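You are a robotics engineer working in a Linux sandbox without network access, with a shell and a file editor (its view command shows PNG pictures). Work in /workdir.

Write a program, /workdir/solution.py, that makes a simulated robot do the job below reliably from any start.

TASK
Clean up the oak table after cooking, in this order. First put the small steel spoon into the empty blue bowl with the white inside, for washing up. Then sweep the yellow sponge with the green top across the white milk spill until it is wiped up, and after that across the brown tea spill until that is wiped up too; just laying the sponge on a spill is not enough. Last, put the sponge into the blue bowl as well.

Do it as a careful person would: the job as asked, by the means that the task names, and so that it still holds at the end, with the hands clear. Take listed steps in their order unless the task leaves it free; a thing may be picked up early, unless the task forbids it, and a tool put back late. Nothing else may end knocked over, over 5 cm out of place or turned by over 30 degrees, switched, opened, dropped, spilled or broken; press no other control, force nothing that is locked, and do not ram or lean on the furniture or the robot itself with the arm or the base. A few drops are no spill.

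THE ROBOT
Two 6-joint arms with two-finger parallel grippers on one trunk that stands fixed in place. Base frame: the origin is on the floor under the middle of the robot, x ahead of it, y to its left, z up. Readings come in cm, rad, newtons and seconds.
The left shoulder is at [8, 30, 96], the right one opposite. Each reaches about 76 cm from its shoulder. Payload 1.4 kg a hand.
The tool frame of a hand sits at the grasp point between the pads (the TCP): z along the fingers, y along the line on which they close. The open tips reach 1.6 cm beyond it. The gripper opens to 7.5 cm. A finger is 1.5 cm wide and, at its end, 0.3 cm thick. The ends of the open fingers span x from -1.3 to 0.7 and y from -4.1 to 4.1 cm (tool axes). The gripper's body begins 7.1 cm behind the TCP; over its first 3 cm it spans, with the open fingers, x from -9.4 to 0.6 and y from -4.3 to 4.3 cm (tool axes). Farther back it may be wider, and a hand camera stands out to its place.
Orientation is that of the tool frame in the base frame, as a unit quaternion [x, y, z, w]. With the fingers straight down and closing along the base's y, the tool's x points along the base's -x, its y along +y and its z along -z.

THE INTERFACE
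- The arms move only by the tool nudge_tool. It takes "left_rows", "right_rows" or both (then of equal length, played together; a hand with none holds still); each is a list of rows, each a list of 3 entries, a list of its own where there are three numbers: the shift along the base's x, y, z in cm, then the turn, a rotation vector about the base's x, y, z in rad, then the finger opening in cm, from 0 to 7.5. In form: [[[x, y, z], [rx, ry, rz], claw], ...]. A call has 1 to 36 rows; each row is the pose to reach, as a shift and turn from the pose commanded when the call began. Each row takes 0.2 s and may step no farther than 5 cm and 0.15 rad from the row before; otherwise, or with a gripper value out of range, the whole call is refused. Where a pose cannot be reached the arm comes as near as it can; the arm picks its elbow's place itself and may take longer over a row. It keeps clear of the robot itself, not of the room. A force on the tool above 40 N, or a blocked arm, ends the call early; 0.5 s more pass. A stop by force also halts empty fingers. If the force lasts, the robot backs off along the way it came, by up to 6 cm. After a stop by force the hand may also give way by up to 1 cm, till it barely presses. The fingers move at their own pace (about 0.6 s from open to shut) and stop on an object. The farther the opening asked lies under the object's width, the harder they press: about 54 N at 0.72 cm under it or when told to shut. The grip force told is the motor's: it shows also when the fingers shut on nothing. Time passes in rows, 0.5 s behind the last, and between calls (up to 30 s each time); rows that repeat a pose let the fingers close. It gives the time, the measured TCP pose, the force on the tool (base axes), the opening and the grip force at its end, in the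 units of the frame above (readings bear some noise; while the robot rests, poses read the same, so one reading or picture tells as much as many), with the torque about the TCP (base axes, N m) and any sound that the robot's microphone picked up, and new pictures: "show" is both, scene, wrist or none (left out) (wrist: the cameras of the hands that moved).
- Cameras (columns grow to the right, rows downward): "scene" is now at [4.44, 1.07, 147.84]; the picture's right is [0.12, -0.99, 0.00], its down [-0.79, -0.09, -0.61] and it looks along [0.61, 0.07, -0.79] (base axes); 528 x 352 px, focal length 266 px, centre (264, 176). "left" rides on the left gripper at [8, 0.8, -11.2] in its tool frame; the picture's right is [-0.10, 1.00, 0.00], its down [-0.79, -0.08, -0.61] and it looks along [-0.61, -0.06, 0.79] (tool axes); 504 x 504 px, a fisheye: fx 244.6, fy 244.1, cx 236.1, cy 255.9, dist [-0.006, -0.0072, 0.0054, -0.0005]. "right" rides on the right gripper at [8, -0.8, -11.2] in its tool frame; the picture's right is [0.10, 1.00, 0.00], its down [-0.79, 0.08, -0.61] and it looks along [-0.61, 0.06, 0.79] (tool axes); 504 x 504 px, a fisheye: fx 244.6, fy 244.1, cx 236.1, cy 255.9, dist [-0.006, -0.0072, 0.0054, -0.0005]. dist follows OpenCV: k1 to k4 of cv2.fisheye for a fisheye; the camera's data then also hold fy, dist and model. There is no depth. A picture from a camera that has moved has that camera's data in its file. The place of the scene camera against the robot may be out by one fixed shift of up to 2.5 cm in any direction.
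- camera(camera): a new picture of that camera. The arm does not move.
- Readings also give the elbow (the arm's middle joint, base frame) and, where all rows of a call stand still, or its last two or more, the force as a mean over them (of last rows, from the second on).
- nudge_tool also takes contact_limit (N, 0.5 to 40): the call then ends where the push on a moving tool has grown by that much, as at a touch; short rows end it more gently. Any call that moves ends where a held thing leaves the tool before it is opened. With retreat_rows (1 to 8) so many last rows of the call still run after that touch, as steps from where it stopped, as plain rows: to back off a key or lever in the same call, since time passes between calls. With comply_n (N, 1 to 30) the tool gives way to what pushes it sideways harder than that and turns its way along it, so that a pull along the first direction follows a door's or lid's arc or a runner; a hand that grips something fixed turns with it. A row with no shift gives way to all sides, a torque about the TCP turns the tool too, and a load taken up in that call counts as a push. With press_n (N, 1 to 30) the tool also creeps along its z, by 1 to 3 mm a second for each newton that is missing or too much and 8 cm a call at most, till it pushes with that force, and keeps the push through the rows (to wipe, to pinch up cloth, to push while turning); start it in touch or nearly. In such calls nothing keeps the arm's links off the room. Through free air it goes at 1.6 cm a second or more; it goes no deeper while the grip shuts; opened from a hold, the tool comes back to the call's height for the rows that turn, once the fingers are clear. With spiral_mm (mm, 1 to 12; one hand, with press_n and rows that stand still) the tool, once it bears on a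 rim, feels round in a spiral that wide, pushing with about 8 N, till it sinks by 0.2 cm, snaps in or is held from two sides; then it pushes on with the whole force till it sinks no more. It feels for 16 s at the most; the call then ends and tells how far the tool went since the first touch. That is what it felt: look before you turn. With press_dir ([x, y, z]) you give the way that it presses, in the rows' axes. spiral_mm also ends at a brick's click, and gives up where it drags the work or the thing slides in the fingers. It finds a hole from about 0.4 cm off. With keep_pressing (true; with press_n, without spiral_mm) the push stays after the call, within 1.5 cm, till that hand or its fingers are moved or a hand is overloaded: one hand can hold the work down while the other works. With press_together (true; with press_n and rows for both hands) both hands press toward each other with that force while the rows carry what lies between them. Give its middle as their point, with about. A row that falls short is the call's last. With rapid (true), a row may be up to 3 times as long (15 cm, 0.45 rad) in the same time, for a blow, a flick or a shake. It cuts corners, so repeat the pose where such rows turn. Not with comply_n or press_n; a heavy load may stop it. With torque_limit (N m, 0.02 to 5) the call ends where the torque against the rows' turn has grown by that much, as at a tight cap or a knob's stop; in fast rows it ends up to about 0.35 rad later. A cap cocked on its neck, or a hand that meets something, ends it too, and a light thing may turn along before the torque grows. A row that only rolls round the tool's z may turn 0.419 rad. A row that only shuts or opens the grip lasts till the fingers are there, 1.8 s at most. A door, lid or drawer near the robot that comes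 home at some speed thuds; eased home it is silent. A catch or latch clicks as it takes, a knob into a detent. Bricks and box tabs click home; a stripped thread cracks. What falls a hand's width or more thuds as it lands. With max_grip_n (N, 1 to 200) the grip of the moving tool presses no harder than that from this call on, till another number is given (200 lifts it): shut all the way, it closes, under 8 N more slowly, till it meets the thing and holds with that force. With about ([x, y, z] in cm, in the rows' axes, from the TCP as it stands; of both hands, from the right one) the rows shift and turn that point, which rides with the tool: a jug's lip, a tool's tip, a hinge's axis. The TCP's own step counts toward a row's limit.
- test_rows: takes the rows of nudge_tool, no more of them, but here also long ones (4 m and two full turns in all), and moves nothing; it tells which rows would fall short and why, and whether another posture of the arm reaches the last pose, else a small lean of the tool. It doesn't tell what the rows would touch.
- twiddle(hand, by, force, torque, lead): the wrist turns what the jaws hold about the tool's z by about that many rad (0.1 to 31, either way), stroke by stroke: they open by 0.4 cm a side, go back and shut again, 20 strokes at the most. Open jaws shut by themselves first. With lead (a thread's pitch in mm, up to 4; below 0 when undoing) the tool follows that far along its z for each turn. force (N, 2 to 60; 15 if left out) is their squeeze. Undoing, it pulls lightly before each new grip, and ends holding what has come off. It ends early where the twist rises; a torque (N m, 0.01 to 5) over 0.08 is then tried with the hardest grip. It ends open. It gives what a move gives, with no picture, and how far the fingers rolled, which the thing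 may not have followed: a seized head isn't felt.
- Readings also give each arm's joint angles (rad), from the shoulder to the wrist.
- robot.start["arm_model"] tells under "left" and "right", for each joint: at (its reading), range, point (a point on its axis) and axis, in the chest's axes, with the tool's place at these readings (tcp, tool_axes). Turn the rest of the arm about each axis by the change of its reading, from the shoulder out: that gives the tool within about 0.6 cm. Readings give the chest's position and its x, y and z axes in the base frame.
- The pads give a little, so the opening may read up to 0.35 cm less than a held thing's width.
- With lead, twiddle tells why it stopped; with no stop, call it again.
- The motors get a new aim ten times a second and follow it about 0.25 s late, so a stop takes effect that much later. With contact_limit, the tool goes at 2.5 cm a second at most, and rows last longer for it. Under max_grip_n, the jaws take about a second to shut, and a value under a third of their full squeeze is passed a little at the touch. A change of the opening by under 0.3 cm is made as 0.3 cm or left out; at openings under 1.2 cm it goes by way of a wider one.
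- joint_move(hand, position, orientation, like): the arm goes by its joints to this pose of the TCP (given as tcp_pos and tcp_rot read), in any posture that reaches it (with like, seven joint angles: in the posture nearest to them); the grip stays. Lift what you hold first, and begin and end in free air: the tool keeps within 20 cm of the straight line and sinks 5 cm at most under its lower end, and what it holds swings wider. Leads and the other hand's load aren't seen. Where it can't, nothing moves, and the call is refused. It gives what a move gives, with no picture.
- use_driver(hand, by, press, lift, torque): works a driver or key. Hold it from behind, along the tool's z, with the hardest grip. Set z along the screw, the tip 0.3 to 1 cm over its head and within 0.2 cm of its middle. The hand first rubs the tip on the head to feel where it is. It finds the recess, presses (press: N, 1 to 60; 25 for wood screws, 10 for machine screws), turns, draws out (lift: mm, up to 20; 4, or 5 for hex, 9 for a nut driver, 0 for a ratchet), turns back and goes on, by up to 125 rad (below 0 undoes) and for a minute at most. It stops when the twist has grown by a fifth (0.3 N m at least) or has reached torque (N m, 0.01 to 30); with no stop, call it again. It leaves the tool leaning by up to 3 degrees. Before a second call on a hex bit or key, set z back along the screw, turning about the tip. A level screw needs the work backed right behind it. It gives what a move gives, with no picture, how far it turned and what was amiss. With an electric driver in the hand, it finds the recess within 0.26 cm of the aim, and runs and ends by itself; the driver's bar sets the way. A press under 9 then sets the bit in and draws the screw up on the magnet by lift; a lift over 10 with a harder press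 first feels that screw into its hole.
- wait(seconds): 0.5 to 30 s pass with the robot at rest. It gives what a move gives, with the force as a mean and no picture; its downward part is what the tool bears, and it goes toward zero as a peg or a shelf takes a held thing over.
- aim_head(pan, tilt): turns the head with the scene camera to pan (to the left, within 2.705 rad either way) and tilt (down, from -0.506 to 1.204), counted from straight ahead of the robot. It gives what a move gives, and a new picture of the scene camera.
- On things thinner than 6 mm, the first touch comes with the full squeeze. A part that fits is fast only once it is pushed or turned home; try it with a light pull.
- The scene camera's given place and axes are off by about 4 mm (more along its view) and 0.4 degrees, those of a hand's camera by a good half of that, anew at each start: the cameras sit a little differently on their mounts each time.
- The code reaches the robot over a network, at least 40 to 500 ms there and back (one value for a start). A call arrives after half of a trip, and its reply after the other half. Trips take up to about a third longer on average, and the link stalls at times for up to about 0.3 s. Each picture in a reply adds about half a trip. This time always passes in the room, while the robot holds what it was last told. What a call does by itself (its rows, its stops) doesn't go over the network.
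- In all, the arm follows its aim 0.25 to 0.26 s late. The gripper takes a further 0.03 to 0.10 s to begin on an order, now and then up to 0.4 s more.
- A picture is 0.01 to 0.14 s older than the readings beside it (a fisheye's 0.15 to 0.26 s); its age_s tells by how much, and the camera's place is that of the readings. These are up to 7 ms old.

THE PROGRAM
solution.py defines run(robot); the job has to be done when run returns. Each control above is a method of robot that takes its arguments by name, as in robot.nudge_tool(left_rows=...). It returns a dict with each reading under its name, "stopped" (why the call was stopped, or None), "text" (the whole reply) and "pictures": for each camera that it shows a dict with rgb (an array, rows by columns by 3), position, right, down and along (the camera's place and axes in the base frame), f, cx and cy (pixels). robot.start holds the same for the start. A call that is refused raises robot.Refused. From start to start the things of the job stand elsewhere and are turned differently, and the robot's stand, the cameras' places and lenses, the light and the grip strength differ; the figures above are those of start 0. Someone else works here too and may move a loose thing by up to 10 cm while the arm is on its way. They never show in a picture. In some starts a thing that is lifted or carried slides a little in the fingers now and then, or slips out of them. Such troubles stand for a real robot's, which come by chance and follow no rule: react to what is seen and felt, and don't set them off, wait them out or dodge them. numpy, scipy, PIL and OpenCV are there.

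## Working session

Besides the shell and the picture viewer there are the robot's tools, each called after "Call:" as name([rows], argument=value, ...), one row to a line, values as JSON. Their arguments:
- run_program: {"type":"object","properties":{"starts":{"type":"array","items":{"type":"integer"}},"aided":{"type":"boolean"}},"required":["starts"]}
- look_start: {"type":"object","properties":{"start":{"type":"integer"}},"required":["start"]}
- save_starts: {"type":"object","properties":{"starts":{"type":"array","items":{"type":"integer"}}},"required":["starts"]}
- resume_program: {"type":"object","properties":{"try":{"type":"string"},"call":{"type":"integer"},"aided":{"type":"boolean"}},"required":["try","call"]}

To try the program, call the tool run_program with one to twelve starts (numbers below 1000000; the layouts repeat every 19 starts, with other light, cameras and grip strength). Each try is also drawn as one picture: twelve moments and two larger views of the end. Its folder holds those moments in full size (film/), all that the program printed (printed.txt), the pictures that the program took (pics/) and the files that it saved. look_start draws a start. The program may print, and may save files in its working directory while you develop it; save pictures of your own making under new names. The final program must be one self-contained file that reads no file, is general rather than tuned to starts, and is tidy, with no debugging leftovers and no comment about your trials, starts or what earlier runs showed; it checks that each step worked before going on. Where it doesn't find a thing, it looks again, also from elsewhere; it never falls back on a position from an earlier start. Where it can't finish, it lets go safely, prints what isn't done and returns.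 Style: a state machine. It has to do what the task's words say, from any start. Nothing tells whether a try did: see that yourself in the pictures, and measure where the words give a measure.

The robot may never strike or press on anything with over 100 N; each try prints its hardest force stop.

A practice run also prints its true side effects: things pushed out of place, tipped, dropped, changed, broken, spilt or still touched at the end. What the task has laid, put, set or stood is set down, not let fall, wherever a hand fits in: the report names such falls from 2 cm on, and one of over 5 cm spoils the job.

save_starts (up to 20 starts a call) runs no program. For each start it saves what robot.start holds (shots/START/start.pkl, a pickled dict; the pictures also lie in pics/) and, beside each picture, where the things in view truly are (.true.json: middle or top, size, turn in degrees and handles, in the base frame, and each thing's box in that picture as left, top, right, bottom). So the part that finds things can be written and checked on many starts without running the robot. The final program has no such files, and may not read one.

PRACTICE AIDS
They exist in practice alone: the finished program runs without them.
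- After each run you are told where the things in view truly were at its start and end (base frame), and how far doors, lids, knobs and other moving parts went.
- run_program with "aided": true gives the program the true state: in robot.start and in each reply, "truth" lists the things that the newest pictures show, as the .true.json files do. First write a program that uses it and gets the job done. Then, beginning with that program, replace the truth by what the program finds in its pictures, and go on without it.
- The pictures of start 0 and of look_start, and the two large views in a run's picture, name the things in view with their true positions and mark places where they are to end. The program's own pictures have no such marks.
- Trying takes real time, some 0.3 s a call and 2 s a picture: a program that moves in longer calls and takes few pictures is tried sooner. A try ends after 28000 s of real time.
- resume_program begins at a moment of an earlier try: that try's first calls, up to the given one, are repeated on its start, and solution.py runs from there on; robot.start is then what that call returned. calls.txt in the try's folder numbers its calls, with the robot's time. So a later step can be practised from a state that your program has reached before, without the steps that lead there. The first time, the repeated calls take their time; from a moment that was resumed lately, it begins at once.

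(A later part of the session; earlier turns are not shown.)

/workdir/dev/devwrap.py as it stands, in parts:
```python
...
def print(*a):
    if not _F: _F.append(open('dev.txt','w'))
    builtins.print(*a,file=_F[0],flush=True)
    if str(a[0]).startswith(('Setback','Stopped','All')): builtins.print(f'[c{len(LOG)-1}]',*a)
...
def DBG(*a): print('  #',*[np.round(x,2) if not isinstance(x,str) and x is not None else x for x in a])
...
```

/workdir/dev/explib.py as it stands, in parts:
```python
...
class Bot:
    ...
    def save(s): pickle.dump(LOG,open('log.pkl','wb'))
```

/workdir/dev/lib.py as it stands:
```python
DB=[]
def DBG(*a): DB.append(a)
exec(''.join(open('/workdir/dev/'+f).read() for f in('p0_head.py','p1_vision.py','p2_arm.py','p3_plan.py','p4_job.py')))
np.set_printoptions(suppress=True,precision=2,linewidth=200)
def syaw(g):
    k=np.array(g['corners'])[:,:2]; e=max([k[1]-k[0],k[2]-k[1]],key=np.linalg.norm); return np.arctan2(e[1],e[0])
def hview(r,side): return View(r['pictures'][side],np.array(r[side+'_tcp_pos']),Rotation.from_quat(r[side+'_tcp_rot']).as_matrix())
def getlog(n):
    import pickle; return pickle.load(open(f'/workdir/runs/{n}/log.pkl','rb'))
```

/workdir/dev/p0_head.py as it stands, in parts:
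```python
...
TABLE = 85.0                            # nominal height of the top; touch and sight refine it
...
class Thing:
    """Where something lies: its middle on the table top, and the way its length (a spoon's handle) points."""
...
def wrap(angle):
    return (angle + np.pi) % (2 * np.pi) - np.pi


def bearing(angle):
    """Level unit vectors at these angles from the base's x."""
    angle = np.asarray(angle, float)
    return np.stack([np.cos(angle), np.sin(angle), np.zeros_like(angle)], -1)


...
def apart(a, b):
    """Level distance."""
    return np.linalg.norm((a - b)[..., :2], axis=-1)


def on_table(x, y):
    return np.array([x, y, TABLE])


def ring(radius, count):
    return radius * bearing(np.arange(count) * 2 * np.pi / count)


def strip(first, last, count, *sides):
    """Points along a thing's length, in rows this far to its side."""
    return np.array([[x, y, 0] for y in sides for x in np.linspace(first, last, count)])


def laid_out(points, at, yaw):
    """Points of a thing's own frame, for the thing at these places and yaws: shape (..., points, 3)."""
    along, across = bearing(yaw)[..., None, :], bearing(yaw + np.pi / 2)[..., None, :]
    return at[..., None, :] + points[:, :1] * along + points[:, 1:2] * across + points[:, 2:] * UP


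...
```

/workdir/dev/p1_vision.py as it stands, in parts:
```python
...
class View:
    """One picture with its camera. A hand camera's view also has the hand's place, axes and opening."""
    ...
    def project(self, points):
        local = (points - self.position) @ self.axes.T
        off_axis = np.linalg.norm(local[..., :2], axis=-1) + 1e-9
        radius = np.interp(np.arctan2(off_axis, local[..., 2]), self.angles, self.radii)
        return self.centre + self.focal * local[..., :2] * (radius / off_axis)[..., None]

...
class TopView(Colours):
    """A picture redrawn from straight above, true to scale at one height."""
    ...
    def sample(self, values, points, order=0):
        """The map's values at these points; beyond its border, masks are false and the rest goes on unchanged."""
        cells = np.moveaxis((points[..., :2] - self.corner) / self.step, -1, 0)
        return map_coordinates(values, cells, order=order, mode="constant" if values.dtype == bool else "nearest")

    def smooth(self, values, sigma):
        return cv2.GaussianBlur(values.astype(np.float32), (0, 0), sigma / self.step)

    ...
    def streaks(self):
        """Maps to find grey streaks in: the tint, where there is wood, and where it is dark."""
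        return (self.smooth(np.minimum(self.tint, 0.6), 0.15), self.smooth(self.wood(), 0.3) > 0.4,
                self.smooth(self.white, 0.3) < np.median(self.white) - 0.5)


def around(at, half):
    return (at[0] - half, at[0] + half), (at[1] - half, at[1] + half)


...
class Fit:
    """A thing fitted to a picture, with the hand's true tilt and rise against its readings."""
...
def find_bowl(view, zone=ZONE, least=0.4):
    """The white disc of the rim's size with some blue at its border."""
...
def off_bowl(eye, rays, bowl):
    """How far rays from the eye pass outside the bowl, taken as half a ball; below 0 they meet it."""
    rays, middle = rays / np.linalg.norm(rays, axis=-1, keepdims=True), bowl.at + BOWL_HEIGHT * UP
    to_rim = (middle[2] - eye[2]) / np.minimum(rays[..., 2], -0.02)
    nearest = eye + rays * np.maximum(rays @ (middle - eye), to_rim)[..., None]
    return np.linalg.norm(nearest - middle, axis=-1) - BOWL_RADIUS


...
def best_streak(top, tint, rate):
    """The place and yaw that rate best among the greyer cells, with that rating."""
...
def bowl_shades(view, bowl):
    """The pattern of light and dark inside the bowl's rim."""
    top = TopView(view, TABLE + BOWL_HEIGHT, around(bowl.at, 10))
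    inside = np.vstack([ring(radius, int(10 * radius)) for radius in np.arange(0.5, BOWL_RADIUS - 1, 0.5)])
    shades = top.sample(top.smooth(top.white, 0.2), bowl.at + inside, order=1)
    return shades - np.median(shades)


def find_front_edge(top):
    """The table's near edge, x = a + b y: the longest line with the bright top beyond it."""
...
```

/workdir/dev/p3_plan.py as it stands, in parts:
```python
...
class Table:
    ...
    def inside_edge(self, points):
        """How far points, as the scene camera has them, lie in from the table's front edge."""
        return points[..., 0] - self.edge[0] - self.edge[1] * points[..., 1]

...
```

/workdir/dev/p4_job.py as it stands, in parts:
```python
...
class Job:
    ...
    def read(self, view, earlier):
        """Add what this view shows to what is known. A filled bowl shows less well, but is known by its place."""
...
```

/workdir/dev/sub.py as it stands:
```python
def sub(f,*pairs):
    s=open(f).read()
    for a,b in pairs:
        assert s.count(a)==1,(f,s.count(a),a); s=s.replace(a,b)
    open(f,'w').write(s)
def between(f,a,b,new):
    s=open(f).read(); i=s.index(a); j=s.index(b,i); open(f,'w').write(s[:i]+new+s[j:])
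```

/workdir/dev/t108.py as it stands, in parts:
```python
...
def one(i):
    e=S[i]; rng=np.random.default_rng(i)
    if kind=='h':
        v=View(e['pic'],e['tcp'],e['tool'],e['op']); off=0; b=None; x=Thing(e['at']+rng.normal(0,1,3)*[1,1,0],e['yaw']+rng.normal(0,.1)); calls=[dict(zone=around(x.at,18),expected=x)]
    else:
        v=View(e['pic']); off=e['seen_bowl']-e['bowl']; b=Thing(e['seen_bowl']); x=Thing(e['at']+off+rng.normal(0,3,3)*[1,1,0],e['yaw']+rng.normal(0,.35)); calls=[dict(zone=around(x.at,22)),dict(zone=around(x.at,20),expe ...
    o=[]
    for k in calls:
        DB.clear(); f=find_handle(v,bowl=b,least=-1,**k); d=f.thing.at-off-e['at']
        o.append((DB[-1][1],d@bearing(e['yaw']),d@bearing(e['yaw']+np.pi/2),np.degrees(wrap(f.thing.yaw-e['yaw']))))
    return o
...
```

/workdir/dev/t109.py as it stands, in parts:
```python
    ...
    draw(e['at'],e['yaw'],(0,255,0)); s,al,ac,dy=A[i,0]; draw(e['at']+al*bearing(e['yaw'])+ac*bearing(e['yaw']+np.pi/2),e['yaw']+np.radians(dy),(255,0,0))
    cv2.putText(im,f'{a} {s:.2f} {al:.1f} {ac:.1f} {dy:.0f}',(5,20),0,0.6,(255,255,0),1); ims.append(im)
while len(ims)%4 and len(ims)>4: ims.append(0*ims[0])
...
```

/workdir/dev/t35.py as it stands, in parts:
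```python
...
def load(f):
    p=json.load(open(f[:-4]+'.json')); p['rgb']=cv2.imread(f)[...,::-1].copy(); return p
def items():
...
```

View /tmp/a.png

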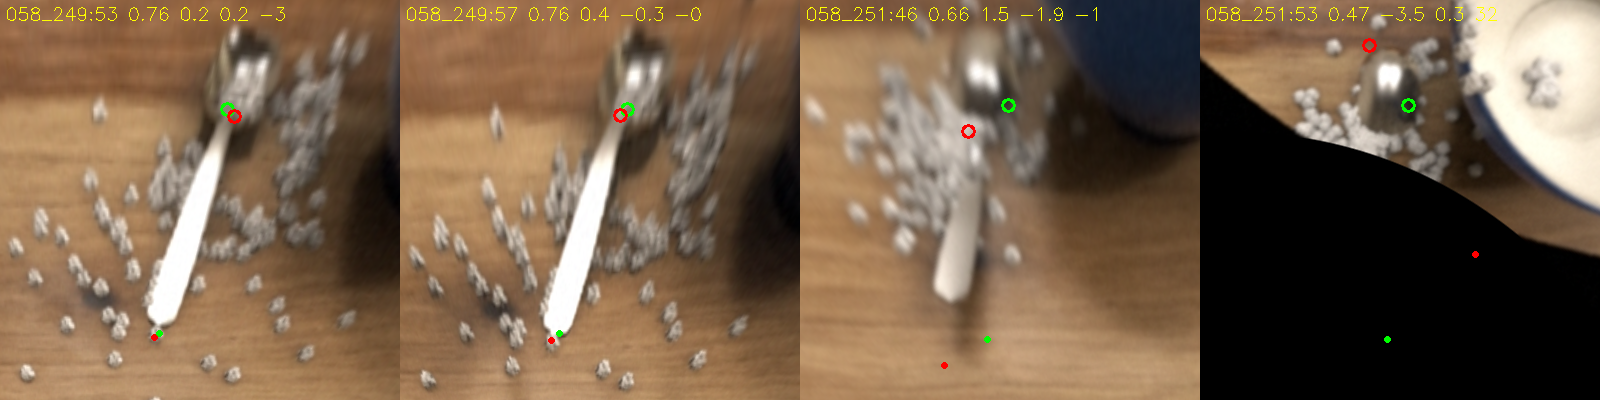

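```bash
cd /workdir/dev; export OMP_NUM_THREADS=1; cat > feat.py <<'E'
def maps(v,zone,b):
    top=TopView(v,TABLE+0.5,zone,0.2); (tint,wood,dark),shade=top.streaks(),top.smooth(top.white,0.15)
    if b is not None: tint[off_bowl(v.position,top.points-v.position,b)<0.5]=0.6
    lit=np.where(dark,0.6,tint); rough=top.smooth(np.abs(top.white-top.smooth(top.white,0.35)),0.3)
    return top,dict(tint=tint,wood=wood,dark=dark,shade=shade,lit=lit,rough=rough,white=top.white.astype(np.float32))
left,handle,right=(strip(0.5,6.5,13,s) for s in(-1.5,0,1.5))
beyond,head,halo=strip(7.8,8.4,2,0),strip(-6,-3.5,3,-0.9,0,0.9),ring(5.0,12)-[4.75,0,0]
def feats(top,M,c,yaw,order=1,full=True):
    at=lambda k,p: top.sample(M[k],laid_out(p,c,yaw),order)
    th=lambda x,s=0.25: np.tanh(x/s)
    body=at('lit',handle); fl=np.array([at('lit',left),at('lit',right)]); sh=at('shade',handle); F={}
    F['flank']=th(fl.min(0)-body).mean(1); F['head']=th(np.median(fl.max(0),1,keepdims=True)-at('tint',head)).mean(1)
    F['beyond']=th(at('lit',beyond)-body[:,-2:]).mean(1)
    F['wflank']=np.minimum(at('wood',left).mean(1),at('wood',right).mean(1)); F['halo']=at('wood',halo).mean(1)
    F['axis']=np.abs(np.diff(sh)).mean(1); F['body']=body.mean(1)
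    if not full: return F
    tb=at('tint',handle); tf=np.array([at('tint',left),at('tint',right)])
    F['flank_t']=th(tf.min(0)-tb).mean(1); F['body_t']=tb.mean(1); F['dark']=at('dark',handle).mean(1)
    F['flank_end']=th(fl.min(0)-body)[:,7:].mean(1); F['flank_max']=th(fl.max(0)-body).mean(1); F['flank_mean']=th(fl.mean(0)-body).mean(1)
    F['flank_end_t']=th(tf.min(0)-tb)[:,7:].mean(1)
    F['body_max']=np.sort(body,1)[:,-3:].mean(1); F['body_max_t']=np.sort(tb,1)[:,-3:].mean(1)
    rl,rr=at('rough',left),at('rough',right)
    for k in(3,6):
        f2=np.maximum(fl,np.minimum(k*np.array([rl,rr]),0.6)); F[f'flank_r{k}']=th(f2.min(0)-body).mean(1)
    sl,sr=at('shade',left),at('shade',right); ridge=np.maximum(np.minimum(sh-sl,sh-sr),np.minimum(sl-sh,sr-sh))
    F['ridge']=th(ridge,0.3).mean(1); F['ridge_all']=np.maximum(th(np.minimum(sh-sl,sh-sr),0.3).mean(1),th(np.minimum(sl-sh,sr-sh),0.3).mean(1))
    F['end_step']=th(np.abs(at('shade',beyond)-sh[:,-2:]).mean(1),0.3)
    F['beyond_t']=th(at('tint',beyond)-tb[:,-2:]).mean(1)
    far=strip(7.8,9.8,5,0); F['far']=th(at('lit',far)-body[:,-3:].mean(1,keepdims=True)).mean(1)
    w=at('white',strip(1.5,6.3,25,-0.25,0,0.25)).reshape(len(c),3,25); d=np.abs(np.diff(w)); d2=np.abs(np.diff(w,2))
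    F['fine']=d.mean((1,2)); F['fine2']=d2.mean((1,2)); F['fine_mid']=d[:,1].mean(1); F['fine_t']=th(d,0.06).mean((1,2)); F['fine2_t']=th(d2,0.05).mean((1,2))
    F['axis_t']=th(np.abs(np.diff(sh)),0.08).mean(1); F['axis2']=np.abs(np.diff(sh,2)).mean(1); F['axis2_t']=th(np.abs(np.diff(sh,2)),0.06).mean(1); F['std']=sh.std(1); F['axis_max']=np.abs(np.diff(sh)).max(1)
    F['neck']=th(np.median(fl.max(0),1,keepdims=True)-at('tint',strip(-2.5,0,6,0))).mean(1)
    F['tip']=th(at('tint',strip(-8.6,-8,2,-0.6,0.6))-at('tint',head).mean(1,keepdims=True)).mean(1)
    F['head_rough']=at('rough',head).mean(1); F['head_std']=at('shade',head).std(1); F['head_dark']=at('dark',head).mean(1)
    F['seen']=top.sample(top.seen,laid_out(handle,c,yaw)).mean(1)
    return F
W0=dict(flank=.3,head=.3,beyond=.1,wflank=.15,halo=.15,axis=-1,body=-.5)
E
cat > t110.py <<'E'
from lib import *
import pickle,sys
from multiprocessing import Pool
cv2.setNumThreads(1)
exec(open('feat.py').read())
kind=sys.argv[1]; S=pickle.load(open('/tmp/H2.pkl' if kind=='h' else '/tmp/S2.pkl','rb')); A=np.load(f'/tmp/last_{kind}.npy')[:,-1]
def one(i):
    e=S[i]
    if kind=='h': v=View(e['pic'],e['tcp'],e['tool'],e['op']); off=0; b=None; half=18
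    else: v=View(e['pic']); off=e['seen_bowl']-e['bowl']; b=Thing(e['seen_bowl']); half=24
    at=e['at']+off; top,M=maps(v,around(at,half),b)
    if top.sample(top.seen,laid_out(strip(-6,6,9,0),at,e['yaw'])).mean()<.95: return None
    greyer=top.smooth(M['tint'],1.2)-M['tint']>0.04; C=top.points[::2,::2][greyer[::2,::2]]; Y=np.radians(np.arange(0,360,5))
    def sc(y):
        F=feats(top,M,C,y,0,False); return sum(w*F[k] for k,w in W0.items())
    s=np.array([sc(y) for y in Y]); d=C-at; al,ac=d@bearing(e['yaw']),d@bearing(e['yaw']+np.pi/2); dy=np.degrees(wrap(Y-e['yaw']))[:,None]
    lim=(3.2,2.3,12) if kind=='h' else (1.6,1.3,9)
    near=(np.abs(al)<lim[0])&(np.abs(ac)<lim[1])&(np.abs(dy)<lim[2])
    if not near.any(): return None
    r=np.unravel_index(np.where(near,s-0.015*al**2,-9).argmax(),s.shape); ref=(al[r[1]],ac[r[1]],dy[r[0],0])
    rng=np.random.default_rng(i); o=np.argsort(-s.ravel()); pick=np.r_[o[:500],rng.choice(o[500:8000],500),np.argsort(-np.where(near,s,-9).ravel())[:60]]
    pick=np.unique(pick); yi,ci=np.unravel_index(pick,s.shape); F=feats(top,M,C[ci],Y[yi])
    return dict(i=i,kind=kind,name=f"{e['run'][:4]}{e['run'][9:]}:{e['call']}",F={k:np.asarray(x,np.float32) for k,x in F.items()},err=np.c_[al[ci],ac[ci],dy[yi,0]].astype(np.float32),ref=ref)
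ids=[i for i,e in enumerate(S) if kind=='s' or e['run']>'054' or i%3==0]
R=[r for r in Pool(2).map(one,ids,4) if r]; pickle.dump(R,open(f'/tmp/C_{kind}.pkl','wb')); print(len(R))
E
time python3 t110.py s; time python3 t110.py h
```

```text
106
190
real	1m24.040s
user	1m52.499s
sys	0m1.669s

real	2m0.151s
user	2m41.632s
sys	0m4.245s
```

```bash
cd /workdir/dev; export OMP_NUM_THREADS=1; cat > t111.py <<'E'
import pickle,numpy as np,sys
from scipy.optimize import minimize
from scipy.special import logsumexp
np.set_printoptions(precision=2,suppress=True,linewidth=200)
D=pickle.load(open('/tmp/C_s.pkl','rb'))+pickle.load(open('/tmp/C_h.pkl','rb'))
W0=dict(flank=.3,head=.3,beyond=.1,wflank=.15,halo=.15,axis=-1,body=-.5)
names=list(D[0]['F']); X=[];P=[];G=[]
for g,d in enumerate(D):
    e=np.abs(d['err']-d['ref']); e[:,2]=np.abs((d['err'][:,2]-d['ref'][2]+180)%360-180)
    pos=(e[:,0]<1.3)&(e[:,1]<.7)&(e[:,2]<7); neg=(e[:,0]>2.4)|(e[:,1]>1.8)|(e[:,2]>14); k=pos|neg
    x=np.stack([d['F'][n] for n in names],1); s0=sum(w*d['F'][n] for n,w in W0.items())
    X.append(x[k]);P.append(pos[k]);G.append(np.full(k.sum(),g))
X=np.vstack(X).astype(float);P=np.concatenate(P);G=np.concatenate(G); st=np.r_[0,np.nonzero(np.diff(G))[0]+1]; kind=np.array([d['kind'] for d in D]); sd=X.std(0)
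def loss(w,cols):
    s=X[:,cols]@w; m=np.maximum.reduceat(s,st); e=np.exp(s-m[G]); z=np.add.reduceat(e,st); zp=np.add.reduceat(e*P,st)+1e-300
    g=X[:,cols].T@(e/z[G]-e*P/zp[G]); reg=0.15*(w*sd[cols])
    return (np.log(z)-np.log(zp)).sum()+0.5*(reg*w*sd[cols]).sum(),g+reg*sd[cols]
def fit(cols,w0=None):
    r=minimize(loss,np.zeros(len(cols)) if w0 is None else w0,args=(cols,),jac=True,method='L-BFGS-B',options=dict(maxiter=60)); return r.fun,r.x
def report(cols,w,show=False):
    s=X[:,cols]@w; p=np.maximum.reduceat(np.where(P,s,-1e9),st); n=np.maximum.reduceat(np.where(P,-1e9,s),st); bad=p<n
    if show: print('   ',' '.join(D[g]['kind']+D[g]['name'] for g in np.nonzero(bad)[0]))
    return [int(bad[kind==k].sum()) for k in 'sh'],p,n
if __name__=='__main__':
    cols=[names.index(n) for n in W0]; print('now',report(cols,np.array(list(W0.values())),True)[0])
    f,w=fit(cols); print('refit',round(f,1),w,report(cols,w)[0])
    for step in range(5):
        R=[(*fit(cols+[c],np.r_[w,0]),c) for c in range(len(names)) if c not in cols]; R.sort(key=lambda r:r[0]); f,w,c=R[0]; cols.append(c)
        print('+',names[c],round(f,1),w,report(cols,w)[0],[(names[r[2]],round(r[0])) for r in R[1:4]],flush=True)
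    while len(cols)>5:
        R=[(*fit(cols[:k]+cols[k+1:],np.delete(w,k)),k) for k in range(len(cols))]; f,w,k=min(R,key=lambda r:r[0]); c=cols.pop(k)
        print('-',names[c],round(f,1),dict(zip([names[c] for c in cols],w.round(1).tolist())),report(cols,w,len(cols)==8)[0],flush=True)
E
time python3 t111.py
```

```text
    s054_214:20 s054_216:18 s055_224:56 s055_224:59 s055_224:60 s055_231:22 s056_223:21 s056_231:19 s057_223:20 s057_223:21 s057_223:22 s057_223:23 s057_223:24 s057_245:43 s057_245:50 s057_245:60 s057_245:71 s057_245:88 s057_246:29 s057_246:51 s058_223:44 s058_223:54 s058_251:37 s058_251:38 s058_251:40 s058_251:41 h049_100:50 h049_100:97 h049_91:116 h055_211:39 h055_218:39 h055_226:66 h056_224:29 h056_224:54 h056_232:57 h057_242:22 h057_243:28 h057_245:74 h057_245:91 h057_245:95 h057_246:31 h057_246:54 h058_245:43 h058_245:46 h058_249:53 h058_249:57 h058_251:46
now [26, 21]
refit 176.3 [  5.28   3.71   4.13   4.93   2.36 -22.42 -26.63] [16, 13]
+ flank_r6 138.5 [ -1.04   4.51   4.02   6.69   2.09 -34.83 -10.21  11.08] [17, 12] [('fine', 144), ('fine2_t', 147), ('head_rough', 147)]
+ fine_t 112.7 [ -0.38   3.75   4.61   6.68   2.15  12.61 -12.64  11.15 -13.54] [15, 4] [('fine2_t', 114), ('fine', 114), ('fine_mid', 117)]
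+ beyond_t 94.1 [ -1.21   4.22  -5.39   5.71   2.42  17.15 -12.13  10.46 -16.47  11.95] [13, 6] [('head_std', 101), ('head_rough', 102), ('seen', 102)]
+ head_std 84.8 [ -0.26   3.72  -5.82   5.36   3.31  16.07 -10.28   9.14 -15.31  12.14   6.1 ] [12, 5] [('tip', 86), ('head_rough', 86), ('flank_mean', 88)]
+ tip 78.0 [  0.16   3.04  -5.29   5.18   2.99  20.4   -7.9    8.39 -17.27  11.99   6.13   2.08] [9, 4] [('seen', 79), ('head_dark', 79), ('flank_mean', 79)]
- flank 78.0 {'head': 3.0, 'beyond': -5.3, 'wflank': 5.2, 'halo': 3.0, 'axis': 20.4, 'body': -7.9, 'flank_r6': 8.5, 'fine_t': -17.3, 'beyond_t': 12.0, 'head_std': 6.1, 'tip': 2.1} [9, 4]
- body 80.5 {'head': 2.8, 'beyond': -4.5, 'wflank': 5.5, 'halo': 3.1, 'axis': 17.3, 'flank_r6': 10.8, 'fine_t': -16.6, 'beyond_t': 11.4, 'head_std': 6.5, 'tip': 2.3} [9, 6]
- axis 82.6 {'head': 3.2, 'beyond': -4.7, 'wflank': 5.5, 'halo': 3.3, 'flank_r6': 10.6, 'fine_t': -12.4, 'beyond_t': 11.5, 'head_std': 6.6, 'tip': 2.0} [9, 6]
    s056_223:20 s056_223:21 s057_223:20 s057_223:21 s057_223:22 s057_223:23 s057_223:24 s057_245:43 s058_251:41 h055_218:39 h056_224:29 h058_243:38 h058_249:57 h058_251:46
- beyond 85.8 {'head': 3.2, 'wflank': 5.2, 'halo': 3.6, 'flank_r6': 10.3, 'fine_t': -12.4, 'beyond_t': 7.1, 'head_std': 6.6, 'tip': 2.1} [9, 5]
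- head 90.9 {'wflank': 5.9, 'halo': 2.9, 'flank_r6': 9.9, 'fine_t': -12.6, 'beyond_t': 6.8, 'head_std': 6.5, 'tip': 2.4} [10, 5]
- halo 95.6 {'wflank': 6.1, 'flank_r6': 10.1, 'fine_t': -12.7, 'beyond_t': 6.4, 'head_std': 6.0, 'tip': 2.5} [9, 6]
- head_std 107.3 {'wflank': 6.5, 'flank_r6': 10.8, 'fine_t': -14.1, 'beyond_t': 7.2, 'tip': 2.9} [12, 8]
real	8m50.141s
user	6m30.320s
sys	0m43.887s
```

```bash
cd /workdir/dev; export OMP_NUM_THREADS=1; cat > h3.py <<'E'
def find_handle(view, zone, bowl=None, least=0.65, expected=None):
    """The spoon by its smooth handle, since grainy salt may surround it. Where it is expected, less will do."""
    top = TopView(view, TABLE + 0.5, zone, 0.2)
    tint, wood, dark = top.streaks()
    if bowl is not None:
        tint[off_bowl(view.position, top.points - view.position, bowl) < 0.5] = 0.6
    lit, shade = np.where(dark, 0.6, tint), top.smooth(top.white, 0.15)
    no_steel = np.clip(6 * top.smooth(np.abs(top.white - top.smooth(top.white, 0.35)), 0.3), lit, 0.6)
    left, handle, right = (strip(0.5, 6.5, 13, side) for side in (-1.5, 0, 1.5))
    head, halo, grain = strip(-6, -3.5, 3, -0.9, 0, 0.9), ring(5.0, 12) - [4.75, 0, 0], strip(1.5, 6.3, 17, -0.2, 0.2)
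    ends = strip(6, 6.5, 2, 0), strip(7.8, 8.4, 2, 0)

    def rate(centres, yaw, order):
        def at(values, points):
            return top.sample(values, laid_out(points, centres, yaw), order)

        contrasts = (np.minimum(at(no_steel, left), at(no_steel, right)) - at(lit, handle),
                     at(tint, ends[1]) - at(tint, ends[0]), 0.55 - at(tint, head))
        score = [0.36, 0.25, 0.11] @ np.array([np.tanh(contrast / 0.25).mean(1) for contrast in contrasts])
        score += 0.2 * np.minimum(at(wood, left).mean(1), at(wood, right).mean(1)) + 0.12 * at(wood, halo).mean(1)
        score += 0.23 * at(shade, head).std(1)
        score -= 0.43 * np.tanh(np.abs(np.diff(at(top.white, grain).reshape(len(centres), 2, -1))) / 0.09).mean((1, 2))
        if expected is not None:
            for off in (wrap(yaw - expected.yaw) / 0.7, apart(centres, expected.at) / 8):
                score += 0.15 * np.maximum(1 - off ** 2, 0)
        return score

    spoon, score = best_streak(top, tint, rate)
    DBG('handle score', score)
    return Fit(spoon) if score > least else None
E
cp /tmp/last_s.npy /tmp/old_s.npy; cp /tmp/last_h.npy /tmp/old_h.npy; time python3 t108.py s h3.py; time python3 t108.py h h3.py
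```

```text
106 bad 16 good scores [0.64 0.67 0.72 0.76 0.86] bad scores [0.54 0.55 0.57 0.58 0.59 0.59 0.62 0.66 0.74 0.8  0.81 0.84 0.89 0.92 0.93 0.97] along [-1.2  -0.82 -0.21  0.4   0.88]
   8=213:38 11=216:18 15=220:22 26=223:23 35=225:22 36=225:23 37=225:24 39=225:26 53=223:20 54=223:21 61=232:20 73=223:20 74=223:21 75=223:22 76=223:23 77=223:24
106 bad 6 good scores [0.7  0.81 0.9  1.   1.08] bad scores [0.73 0.75 0.76 0.79 0.81 0.9 ] along [-1.27 -0.82 -0.19  0.41  0.91]
   49=231:20 73=223:20 75=223:22 76=223:23 77=223:24 101=251:37
316 bad 7 good scores [0.67 1.02 1.11 1.18 1.23] bad scores [0.57 0.66 0.7  0.71 0.74 0.83 1.25] along [-2.89 -2.1  -0.01  1.15  1.78]
   134=t91:61 206=223:34 207=223:50 210=223:135 240=231:25 279=245:56 315=251:53
real	2m20.238s
user	3m36.749s
sys	0m1.769s

real	3m9.610s
user	4m51.798s
sys	0m6.763s
```

```bash
cd /workdir/dev; export OMP_NUM_THREADS=1; cat > t112.py <<'E'
from lib import *
import pickle,sys
from PIL import Image
S=pickle.load(open('/tmp/S2.pkl','rb')); A=np.load('/tmp/last_s.npy'); ims=[]
for a in sys.argv[1:]:
    i,k=map(int,a.split(':')); e=S[i]; v=View(e['pic']); at=e['at']+e['seen_bowl']-e['bowl']
    x,y=np.meshgrid(np.arange(30,-30,-.15),np.arange(30,-30,-.15),indexing='ij'); P=at+np.stack([x,y,0*x+.5],-1); u,w=np.moveaxis(v.project(P).astype(np.float32),-1,0); im=cv2.remap(e['pic']['rgb'],u,w,cv2.INTER_LINEAR)
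    def draw(c,yaw,col):
        for s,r in((8.5,2),(-4.75,6)):
            p=c+s*bearing(yaw)-at; cv2.circle(im,(int((30-p[1])/.15),int((30-p[0])/.15)),r,col,1)
    draw(at,e['yaw'],(0,255,0)); s,al,ac,dy=A[i,k]; draw(at+al*bearing(e['yaw'])+ac*bearing(e['yaw']+np.pi/2),e['yaw']+np.radians(dy),(255,0,0))
    cv2.putText(im,f'{a} {s:.2f} {al:.1f} {ac:.1f} {dy:.0f}',(5,20),0,0.6,(255,255,0),1); ims.append(im[:400,:400])
while len(ims)%4 and len(ims)>4: ims.append(0*ims[0])
Image.fromarray(np.vstack([np.hstack(ims[k:k+4]) for k in range(0,len(ims),4)])).save('/tmp/a.png')
E
python3 t112.py 8:0 11:0 15:0 35:0 39:0 53:0 61:0 101:1
```

```text
(no output)
```

View /tmp/a.png

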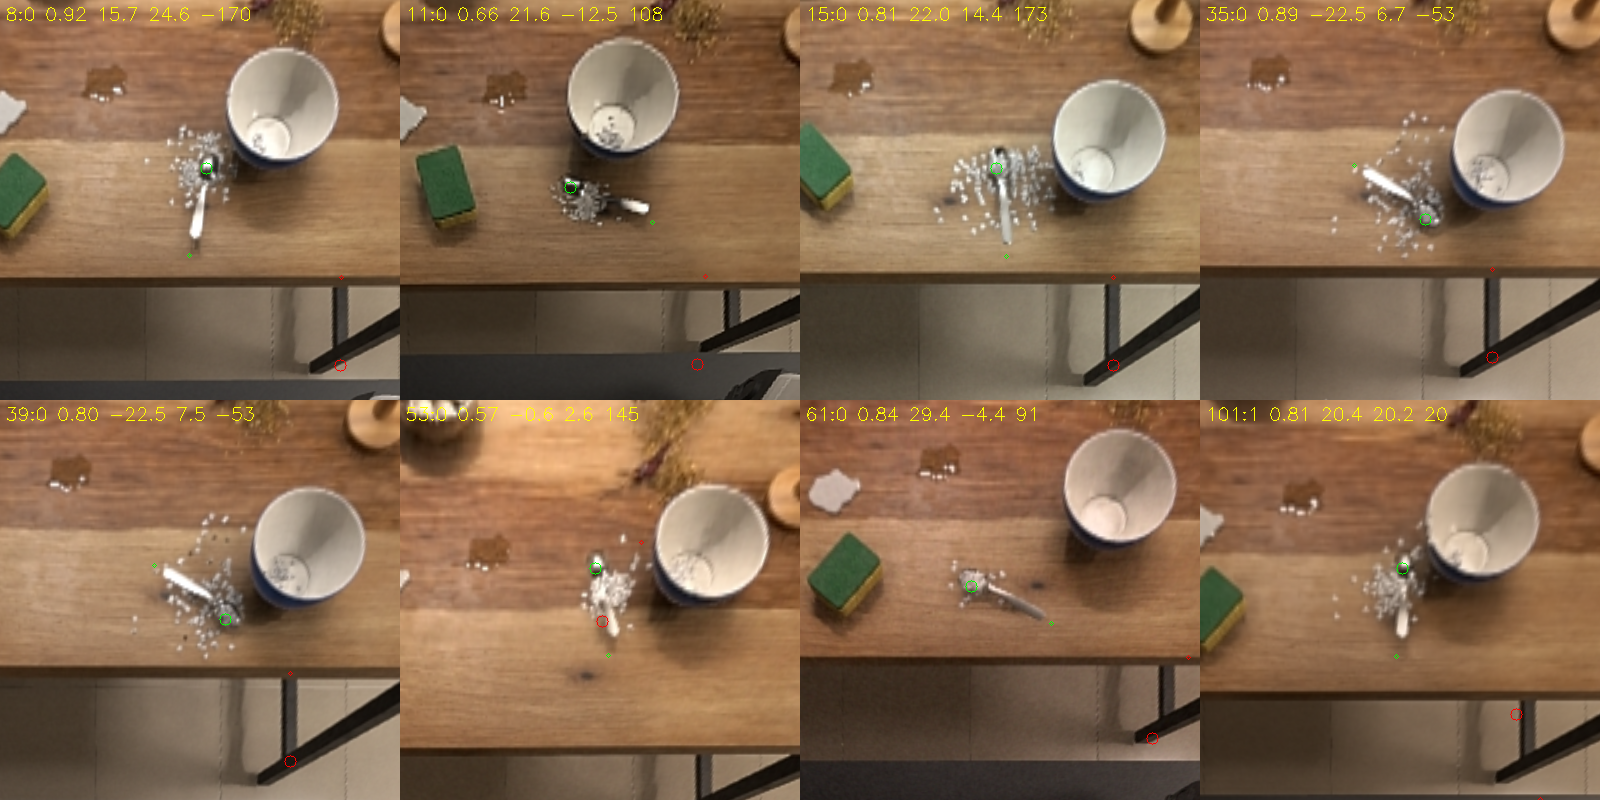

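```bash
cd /workdir/dev; export OMP_NUM_THREADS=1; python3 - <<'E'
exec(open('sub.py').read())
sub('h3.py',("def find_handle(view, zone, bowl=None, least=0.65, expected=None):","def find_handle(view, zone, inside_edge, bowl=None, least=0.65, expected=None):"),
("        return score\n","        return score + np.clip(inside_edge(centres), -1, 0)\n"))
s=open('t108.py').read()
s=s.replace("f=find_handle(v,bowl=b,least=-1,**k)","f=find_handle(v,inside_edge=ie,bowl=b,least=-1,**k)").replace("    o=[]\n","    o=[]; ie=lambda p: 0*p[...,0]+9\n    if kind=='s': ed=find_front_edge(TopView(v,TABLE)); ie=lambda p: p[...,0]-ed[0]-ed[1]*p[...,1]\n")
open('t108.py','w').write(s)
E
cat > t113.py <<'E'
# scene views with the spoon in the bowl: best handle score, old and new
from lib import *
import glob,pickle,sys
from multiprocessing import Pool
cv2.setNumThreads(1)
old=find_handle; exec(open('h3.py').read())
def one(d):
    n=d.split('/')[-1]
    try: L=getlog(n)
    except Exception: return []
    T={}; C=[]
    for i,(tag,r) in enumerate(L):
        for t in r.get('truth') or []: T[t['name']]=t
        p=(r.get('pictures') or {}).get('scene')
        if p and tag=='survey' and 'steel spice spoon' in T and 'cereal bowl' in T and T['steel spice spoon']['centre'][2]>87.5: C.append((i,p,on_table(*T['cereal bowl']['centre'][:2])))
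    o=[]
    for i,p,b in ([C[0],C[len(C)//2],C[-1]] if len(C)>2 and n>'047' else C[len(C)//2:len(C)//2+1]):
        v=View(p); f=find_bowl(v,around(b,11))
        if not f: continue
        ed=find_front_edge(TopView(v,TABLE)); ie=lambda p: p[...,0]-ed[0]-ed[1]*p[...,1]; z=around(f.thing.at,24)
        DB.clear(); f0=old(v,z,f.thing,-1); s0=DB[-1][1]; f1=find_handle(v,z,ie,f.thing,-1); o.append((DB[-1][1],s0,n,i,(f1.thing.at-f.thing.at)[:2].round(0).tolist()))
    return o
R=sum(Pool(2).map(one,sorted(glob.glob('/workdir/runs/03[3-9]_*')+glob.glob('/workdir/runs/04*')+glob.glob('/workdir/runs/05*')),2),[])
print(len(R),'new',np.percentile([r[0] for r in R],[50,90,97,100]),'old',np.percentile([r[1] for r in R],[50,90,97,100]))
for r in sorted(R)[-10:]: print(np.round(r[:2],2),r[2:])
E
time python3 t108.py s h3.py; time python3 t113.py
```

```text
106 bad 7 good scores [0.63 0.65 0.71 0.76 0.84] bad scores [0.54 0.55 0.57 0.58 0.59 0.59 0.62] along [-1.17 -0.82 -0.19  0.4   0.88]
   53=223:20 54=223:21 73=223:20 74=223:21 75=223:22 76=223:23 77=223:24
106 bad 5 good scores [0.7  0.81 0.9  0.99 1.07] bad scores [0.73 0.75 0.76 0.79 0.9 ] along [-1.26 -0.9  -0.2   0.41  0.91]
   49=231:20 73=223:20 75=223:22 76=223:23 77=223:24
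118 new [0.58 0.69 0.72 0.82] old [0.53 0.68 0.71 0.72]
[0.7  0.56] ('055_start211', 65, [5.0, 12.0])
[0.71 0.56] ('058_start223', 194, [-1.0, 11.0])
[0.71 0.56] ('058_start249', 172, [-2.0, 9.0])
[0.71 0.65] ('057_start245', 122, [3.0, 17.0])
[0.72 0.5 ] ('058_start223', 169, [-2.0, 12.0])
[0.72 0.5 ] ('058_start223', 81, [-2.0, 12.0])
[0.72 0.71] ('057_start246', 174, [-1.0, -21.0])
[0.74 0.68] ('044_start246', 125, [-0.0, -21.0])
[0.76 0.6 ] ('048_start75', 45, [12.0, -12.0])
[0.82 0.65] ('048_start74', 42, [16.0, -2.0])
real	2m34.185s
user	3m52.685s
sys	0m2.272s

real	2m47.407s
user	4m5.906s
sys	0m6.573s
```

```bash
cd /workdir/dev; export OMP_NUM_THREADS=1; cat > t114.py <<'E'
# 'changed' share of the bowl's inside, by whether the spoon truly is in it
from lib import *
import glob
from multiprocessing import Pool
cv2.setNumThreads(1)
def one(d):
    n=d.split('/')[-1]
    try: L=getlog(n)
    except Exception: return []
    T={}; o=[]; empty=None; lifted=False; prev=''
    for i,(tag,r) in enumerate(L):
        for t in r.get('truth') or []: T[t['name']]=t
        if tag in('over_bowl','set_down'): lifted=True
        p=(r.get('pictures') or {}).get('scene')
        first=p and tag=='survey' and prev!='scene'; prev='scene' if p and tag=='survey' else ''
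        if first and all(k in T for k in('steel spice spoon','cereal bowl','sponge')) and T['sponge']['centre'][2]<89:
            v=View(p); f=find_bowl(v,around(on_table(*T['cereal bowl']['centre'][:2]),11))
            if not f: continue
            sh=bowl_shades(v,f.thing)
            if not lifted: empty=sh
            elif empty is not None: o.append((T['steel spice spoon']['centre'][2]>87.5,np.mean(np.abs(sh-empty)>.12),np.mean(np.abs(sh-empty)>.25),n,i))
    return o
R=sum(Pool(2).map(one,sorted(glob.glob('/workdir/runs/03[3-9]_*')+glob.glob('/workdir/runs/04*')+glob.glob('/workdir/runs/05*')),2),[])
for k in(1,2):
  for inb in(True,False):
    a=np.array([r[k] for r in R if r[0]==inb]); print(k,inb,len(a),np.percentile(a,[0,1,3,10,25,50,75,90,97,99,100]).round(3).tolist())
print([(round(r[1],2),*r[3:]) for r in sorted(R) if r[0]][:8]); print([(round(r[1],2),*r[3:]) for r in sorted(R) if not r[0]][-8:])
E
time python3 t114.py
```

```text
1 True 214 [0.0, 0.122, 0.138, 0.167, 0.197, 0.251, 0.371, 0.456, 0.562, 0.604, 0.659]
1 False 138 [0.0, 0.0, 0.0, 0.0, 0.0, 0.0, 0.017, 0.044, 0.074, 0.079, 0.082]
2 True 214 [0.0, 0.059, 0.078, 0.085, 0.103, 0.115, 0.13, 0.138, 0.151, 0.197, 0.205]
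2 False 138 [0.0, 0.0, 0.0, 0.0, 0.0, 0.0, 0.0, 0.008, 0.021, 0.029, 0.044]
[(np.float64(0.0), '036_start208', 49), (np.float64(0.12), '055_start229', 19), (np.float64(0.12), '055_start218', 67), (np.float64(0.13), '057_start246', 79), (np.float64(0.13), '057_start246', 174), (np.float64(0.13), '057_start246', 128), (np.float64(0.14), '037_start233', 32), (np.float64(0.14), '054_start215', 50)]
[(np.float64(0.06), '055_start216', 18), (np.float64(0.07), '058_start249', 37), (np.float64(0.07), '058_start249', 20), (np.float64(0.07), '058_start249', 51), (np.float64(0.07), '054_start216', 18), (np.float64(0.08), '055_start225', 22), (np.float64(0.08), '054_start218', 19), (np.float64(0.08), '056_start223', 20)]
real	1m14.161s
user	1m53.914s
sys	0m7.640s
```

```bash
cd /workdir/dev; export OMP_NUM_THREADS=1; cat > t115.py <<'E'
import glob,re,numpy as np
for d in sorted(glob.glob('/workdir/runs/04*')+glob.glob('/workdir/runs/05*')):
    try: L=open(d+'/dev.txt').read().split('\n')
    except Exception: continue
    for i,l in enumerate(L):
        if l.startswith('STATE stow') and l.endswith('spoon'):
            rows=[]; j=i-1
            while not L[j].startswith('    c'): j-=1
            while j<len(L) and not L[j].startswith('STATE survey') and not L[j].startswith('STATE recover'):
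                m=re.match(r'\s+c\d+ t\S+ \w n(\d+)( P)? d\[(.*?)\] -> \[(.*?)\] h(\S+) l(\S+) F\[(.*?)\]',L[j])
                if m: rows.append((np.array(m[3].split(),float),np.array(m[4].split(),float),np.array(m[7].split(','),float),int(m[1])))
                j+=1
            k=[n for n,r in enumerate(rows) if not r[0].any()]
            if not k: continue
            k=k[0]; lag=[rows[n][1][2]-rows[n-1][1][2]-rows[n][0][2] for n in range(1,k)]
            z=[re.search(r'z([\d.]+)$',x) for x in L[j:j+14] if 'seen spoon' in x]; z=z[0][1] if z and z[0] else None
            if z: print(d[14:17]+d[23:],f'{sum(lag):.1f} {sum(lag[-2:]):.1f} F{rows[k-1][2][2]:.0f} drop{rows[k-1][1][2]-rows[k][1][2]:.1f} z{z}',end=' | ')
E
python3 t115.py
```

```text
042207 0.1 0.3 F2 drop0.2 z89.6 | 043207 1.0 1.1 F2 drop0.0 z89.7 | 044207 1.1 -0.0 F1 drop0.3 z89.6 | 044208 0.9 0.1 F1 drop0.1 z89.6 | 044228 2.0 1.2 F4 drop0.1 z89.6 | 044228 1.4 1.2 F4 drop0.1 z89.6 | 044240 0.1 -0.2 F3 drop0.0 z89.6 | 044241 -0.5 0.2 F2 drop0.0 z89.6 | 044242 -0.7 -0.7 F1 drop0.1 z89.7 | 044243 0.1 -0.9 F3 drop0.1 z89.5 | 044244 -0.1 -0.4 F0 drop0.0 z89.6 | 044245 1.1 0.9 F2 drop0.3 z89.6 | 044246 1.0 0.4 F4 drop0.1 z89.7 | 044247 2.0 -0.2 F2 drop0.1 z89.6 | 044248 0.3 0.2 F-1 drop0.0 z89.6 | 048105 -0.3 0.1 F1 drop0.0 z89.6 | 048107 0.3 -0.1 F2 drop0.1 z89.6 | 048112 1.1 0.0 F2 drop0.1 z89.6 | 048209 2.3 -0.0 F2 drop0.1 z89.6 | 048232 -0.6 0.2 F2 drop0.1 z89.5 | 04847 -0.4 0.3 F2 drop0.1 z89.7 | 04875 1.0 0.1 F2 drop0.4 z89.6 | 04885 -0.7 0.1 F2 drop0.0 z89.7 | 04891 -0.8 -1.0 F2 drop0.1 z89.6 | 04896 0.4 0.6 F2 drop0.0 z89.6 | 053224 -1.0 -0.8 F2 drop-0.1 z89.5 | 054209 1.7 -0.0 F2 drop0.1 z89.5 | 054210 0.5 0.6 F2 drop0.0 z89.5 | 054213 0.0 -0.2 F2 drop0.0 z89.5 | 054214 -1.0 0.2 F1 drop-0.0 z89.6 |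 054215 0.5 0.3 F2 drop0.1 z89.5 | 054219 0.4 0.2 F2 drop0.1 z89.6 | 054220 0.6 0.2 F2 drop0.2 z89.6 | 054221 0.6 0.2 F2 drop0.1 z89.6 | 054222 0.5 0.4 F2 drop0.0 z89.5 | 055211 0.6 0.2 F1 drop0.2 z89.5 | 055216 0.3 0.0 F0 drop0.1 z89.7 | 055218 0.1 -0.3 F2 drop0.1 z89.9 | 055218 0.2 -0.3 F2 drop0.1 z89.9 | 055225 -0.7 -0.5 F2 drop0.0 z89.7 | 055226 0.1 0.0 F2 drop-0.0 z89.6 | 055228 0.6 0.3 F4 drop0.2 z89.6 | 055230 0.3 0.1 F1 drop0.0 z89.5 | 056224 -0.6 -0.1 F1 drop-0.1 z89.7 | 056231 0.1 0.1 F2 drop0.1 z89.6 | 056232 0.6 0.5 F2 drop0.1 z89.6 | 056233 0.5 -0.0 F2 drop0.2 z89.6 | 056234 -0.2 -0.5 F2 drop0.0 z89.6 | 056235 0.5 0.2 F2 drop0.2 z89.6 | 056237 0.1 0.1 F1 drop0.0 z89.6 | 056238 0.3 -0.2 F4 drop0.1 z89.6 | 056239 0.5 0.3 F1 drop0.3 z89.5 | 056240 0.5 0.0 F1 drop0.1 z89.6 | 056241 0.2 0.6 F-0 drop0.1 z89.6 | 057242 0.2 -0.0 F2 drop0.0 z89.5 | 057243 -0.7 0.1 F1 drop-0.0 z90.0 | 057244 -0.1 -0.1 F1 drop0.0 z89.6 | 057245 1.0 1.0 F1 drop0.1 z89.6 | 057245 0.9 1.0 F1 drop0.1 z89.6 | 057246 0.0 0.2 F3 drop-0.0 z89.8 | 058223 -0.3 -0.1 F2 drop-0.0 z89.3 | 058243 -0.3 0.6 F1 drop0.2 z89.7 | 058245 0.6 0.8 F-1 drop0.1 z89.6 | 058249 2.3 1.7 F6 drop1.6 z91.9 | 058250 -0.0 -1.0 F1 drop-0.0 z89.5 | 
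```

```bash
cd /workdir/dev; export OMP_NUM_THREADS=1; sed -i "s/if z: print(d\[14:17\].*/ALL.append((round(lag[-1],2),round(lag[-2],2),rows[k-1][2][2],round(rows[k-1][1][2]-rows[k][1][2],1),d[14:17]+d[23:],z))/; s/^import glob,re,numpy as np/import glob,re,numpy as np; ALL=[]/" t115.py; echo "print(len(ALL)); [print(*a) for a in sorted(ALL,key=lambda a:a[0])[-12:]]" >> t115.py; python3 t115.py
```

```text
65
0.42 0.14 1.7 0.0 04896 89.6
0.44 -0.23 1.1 -0.0 054214 89.6
0.52 0.4 2.0 0.3 044245 89.6
0.55 0.22 -1.0 0.1 058245 89.6
0.59 0.54 1.6 0.0 043207 89.7
0.63 -0.26 1.6 0.0 054222 89.5
0.71 0.33 1.3 0.1 057245 89.6
0.71 0.33 1.3 0.1 057245 89.6
0.74 0.43 3.7 0.1 044228 89.6
0.74 0.43 3.7 0.1 044228 89.6
0.74 -0.12 -0.1 0.1 056241 89.6
0.87 0.85 6.4 1.6 058249 91.9
```

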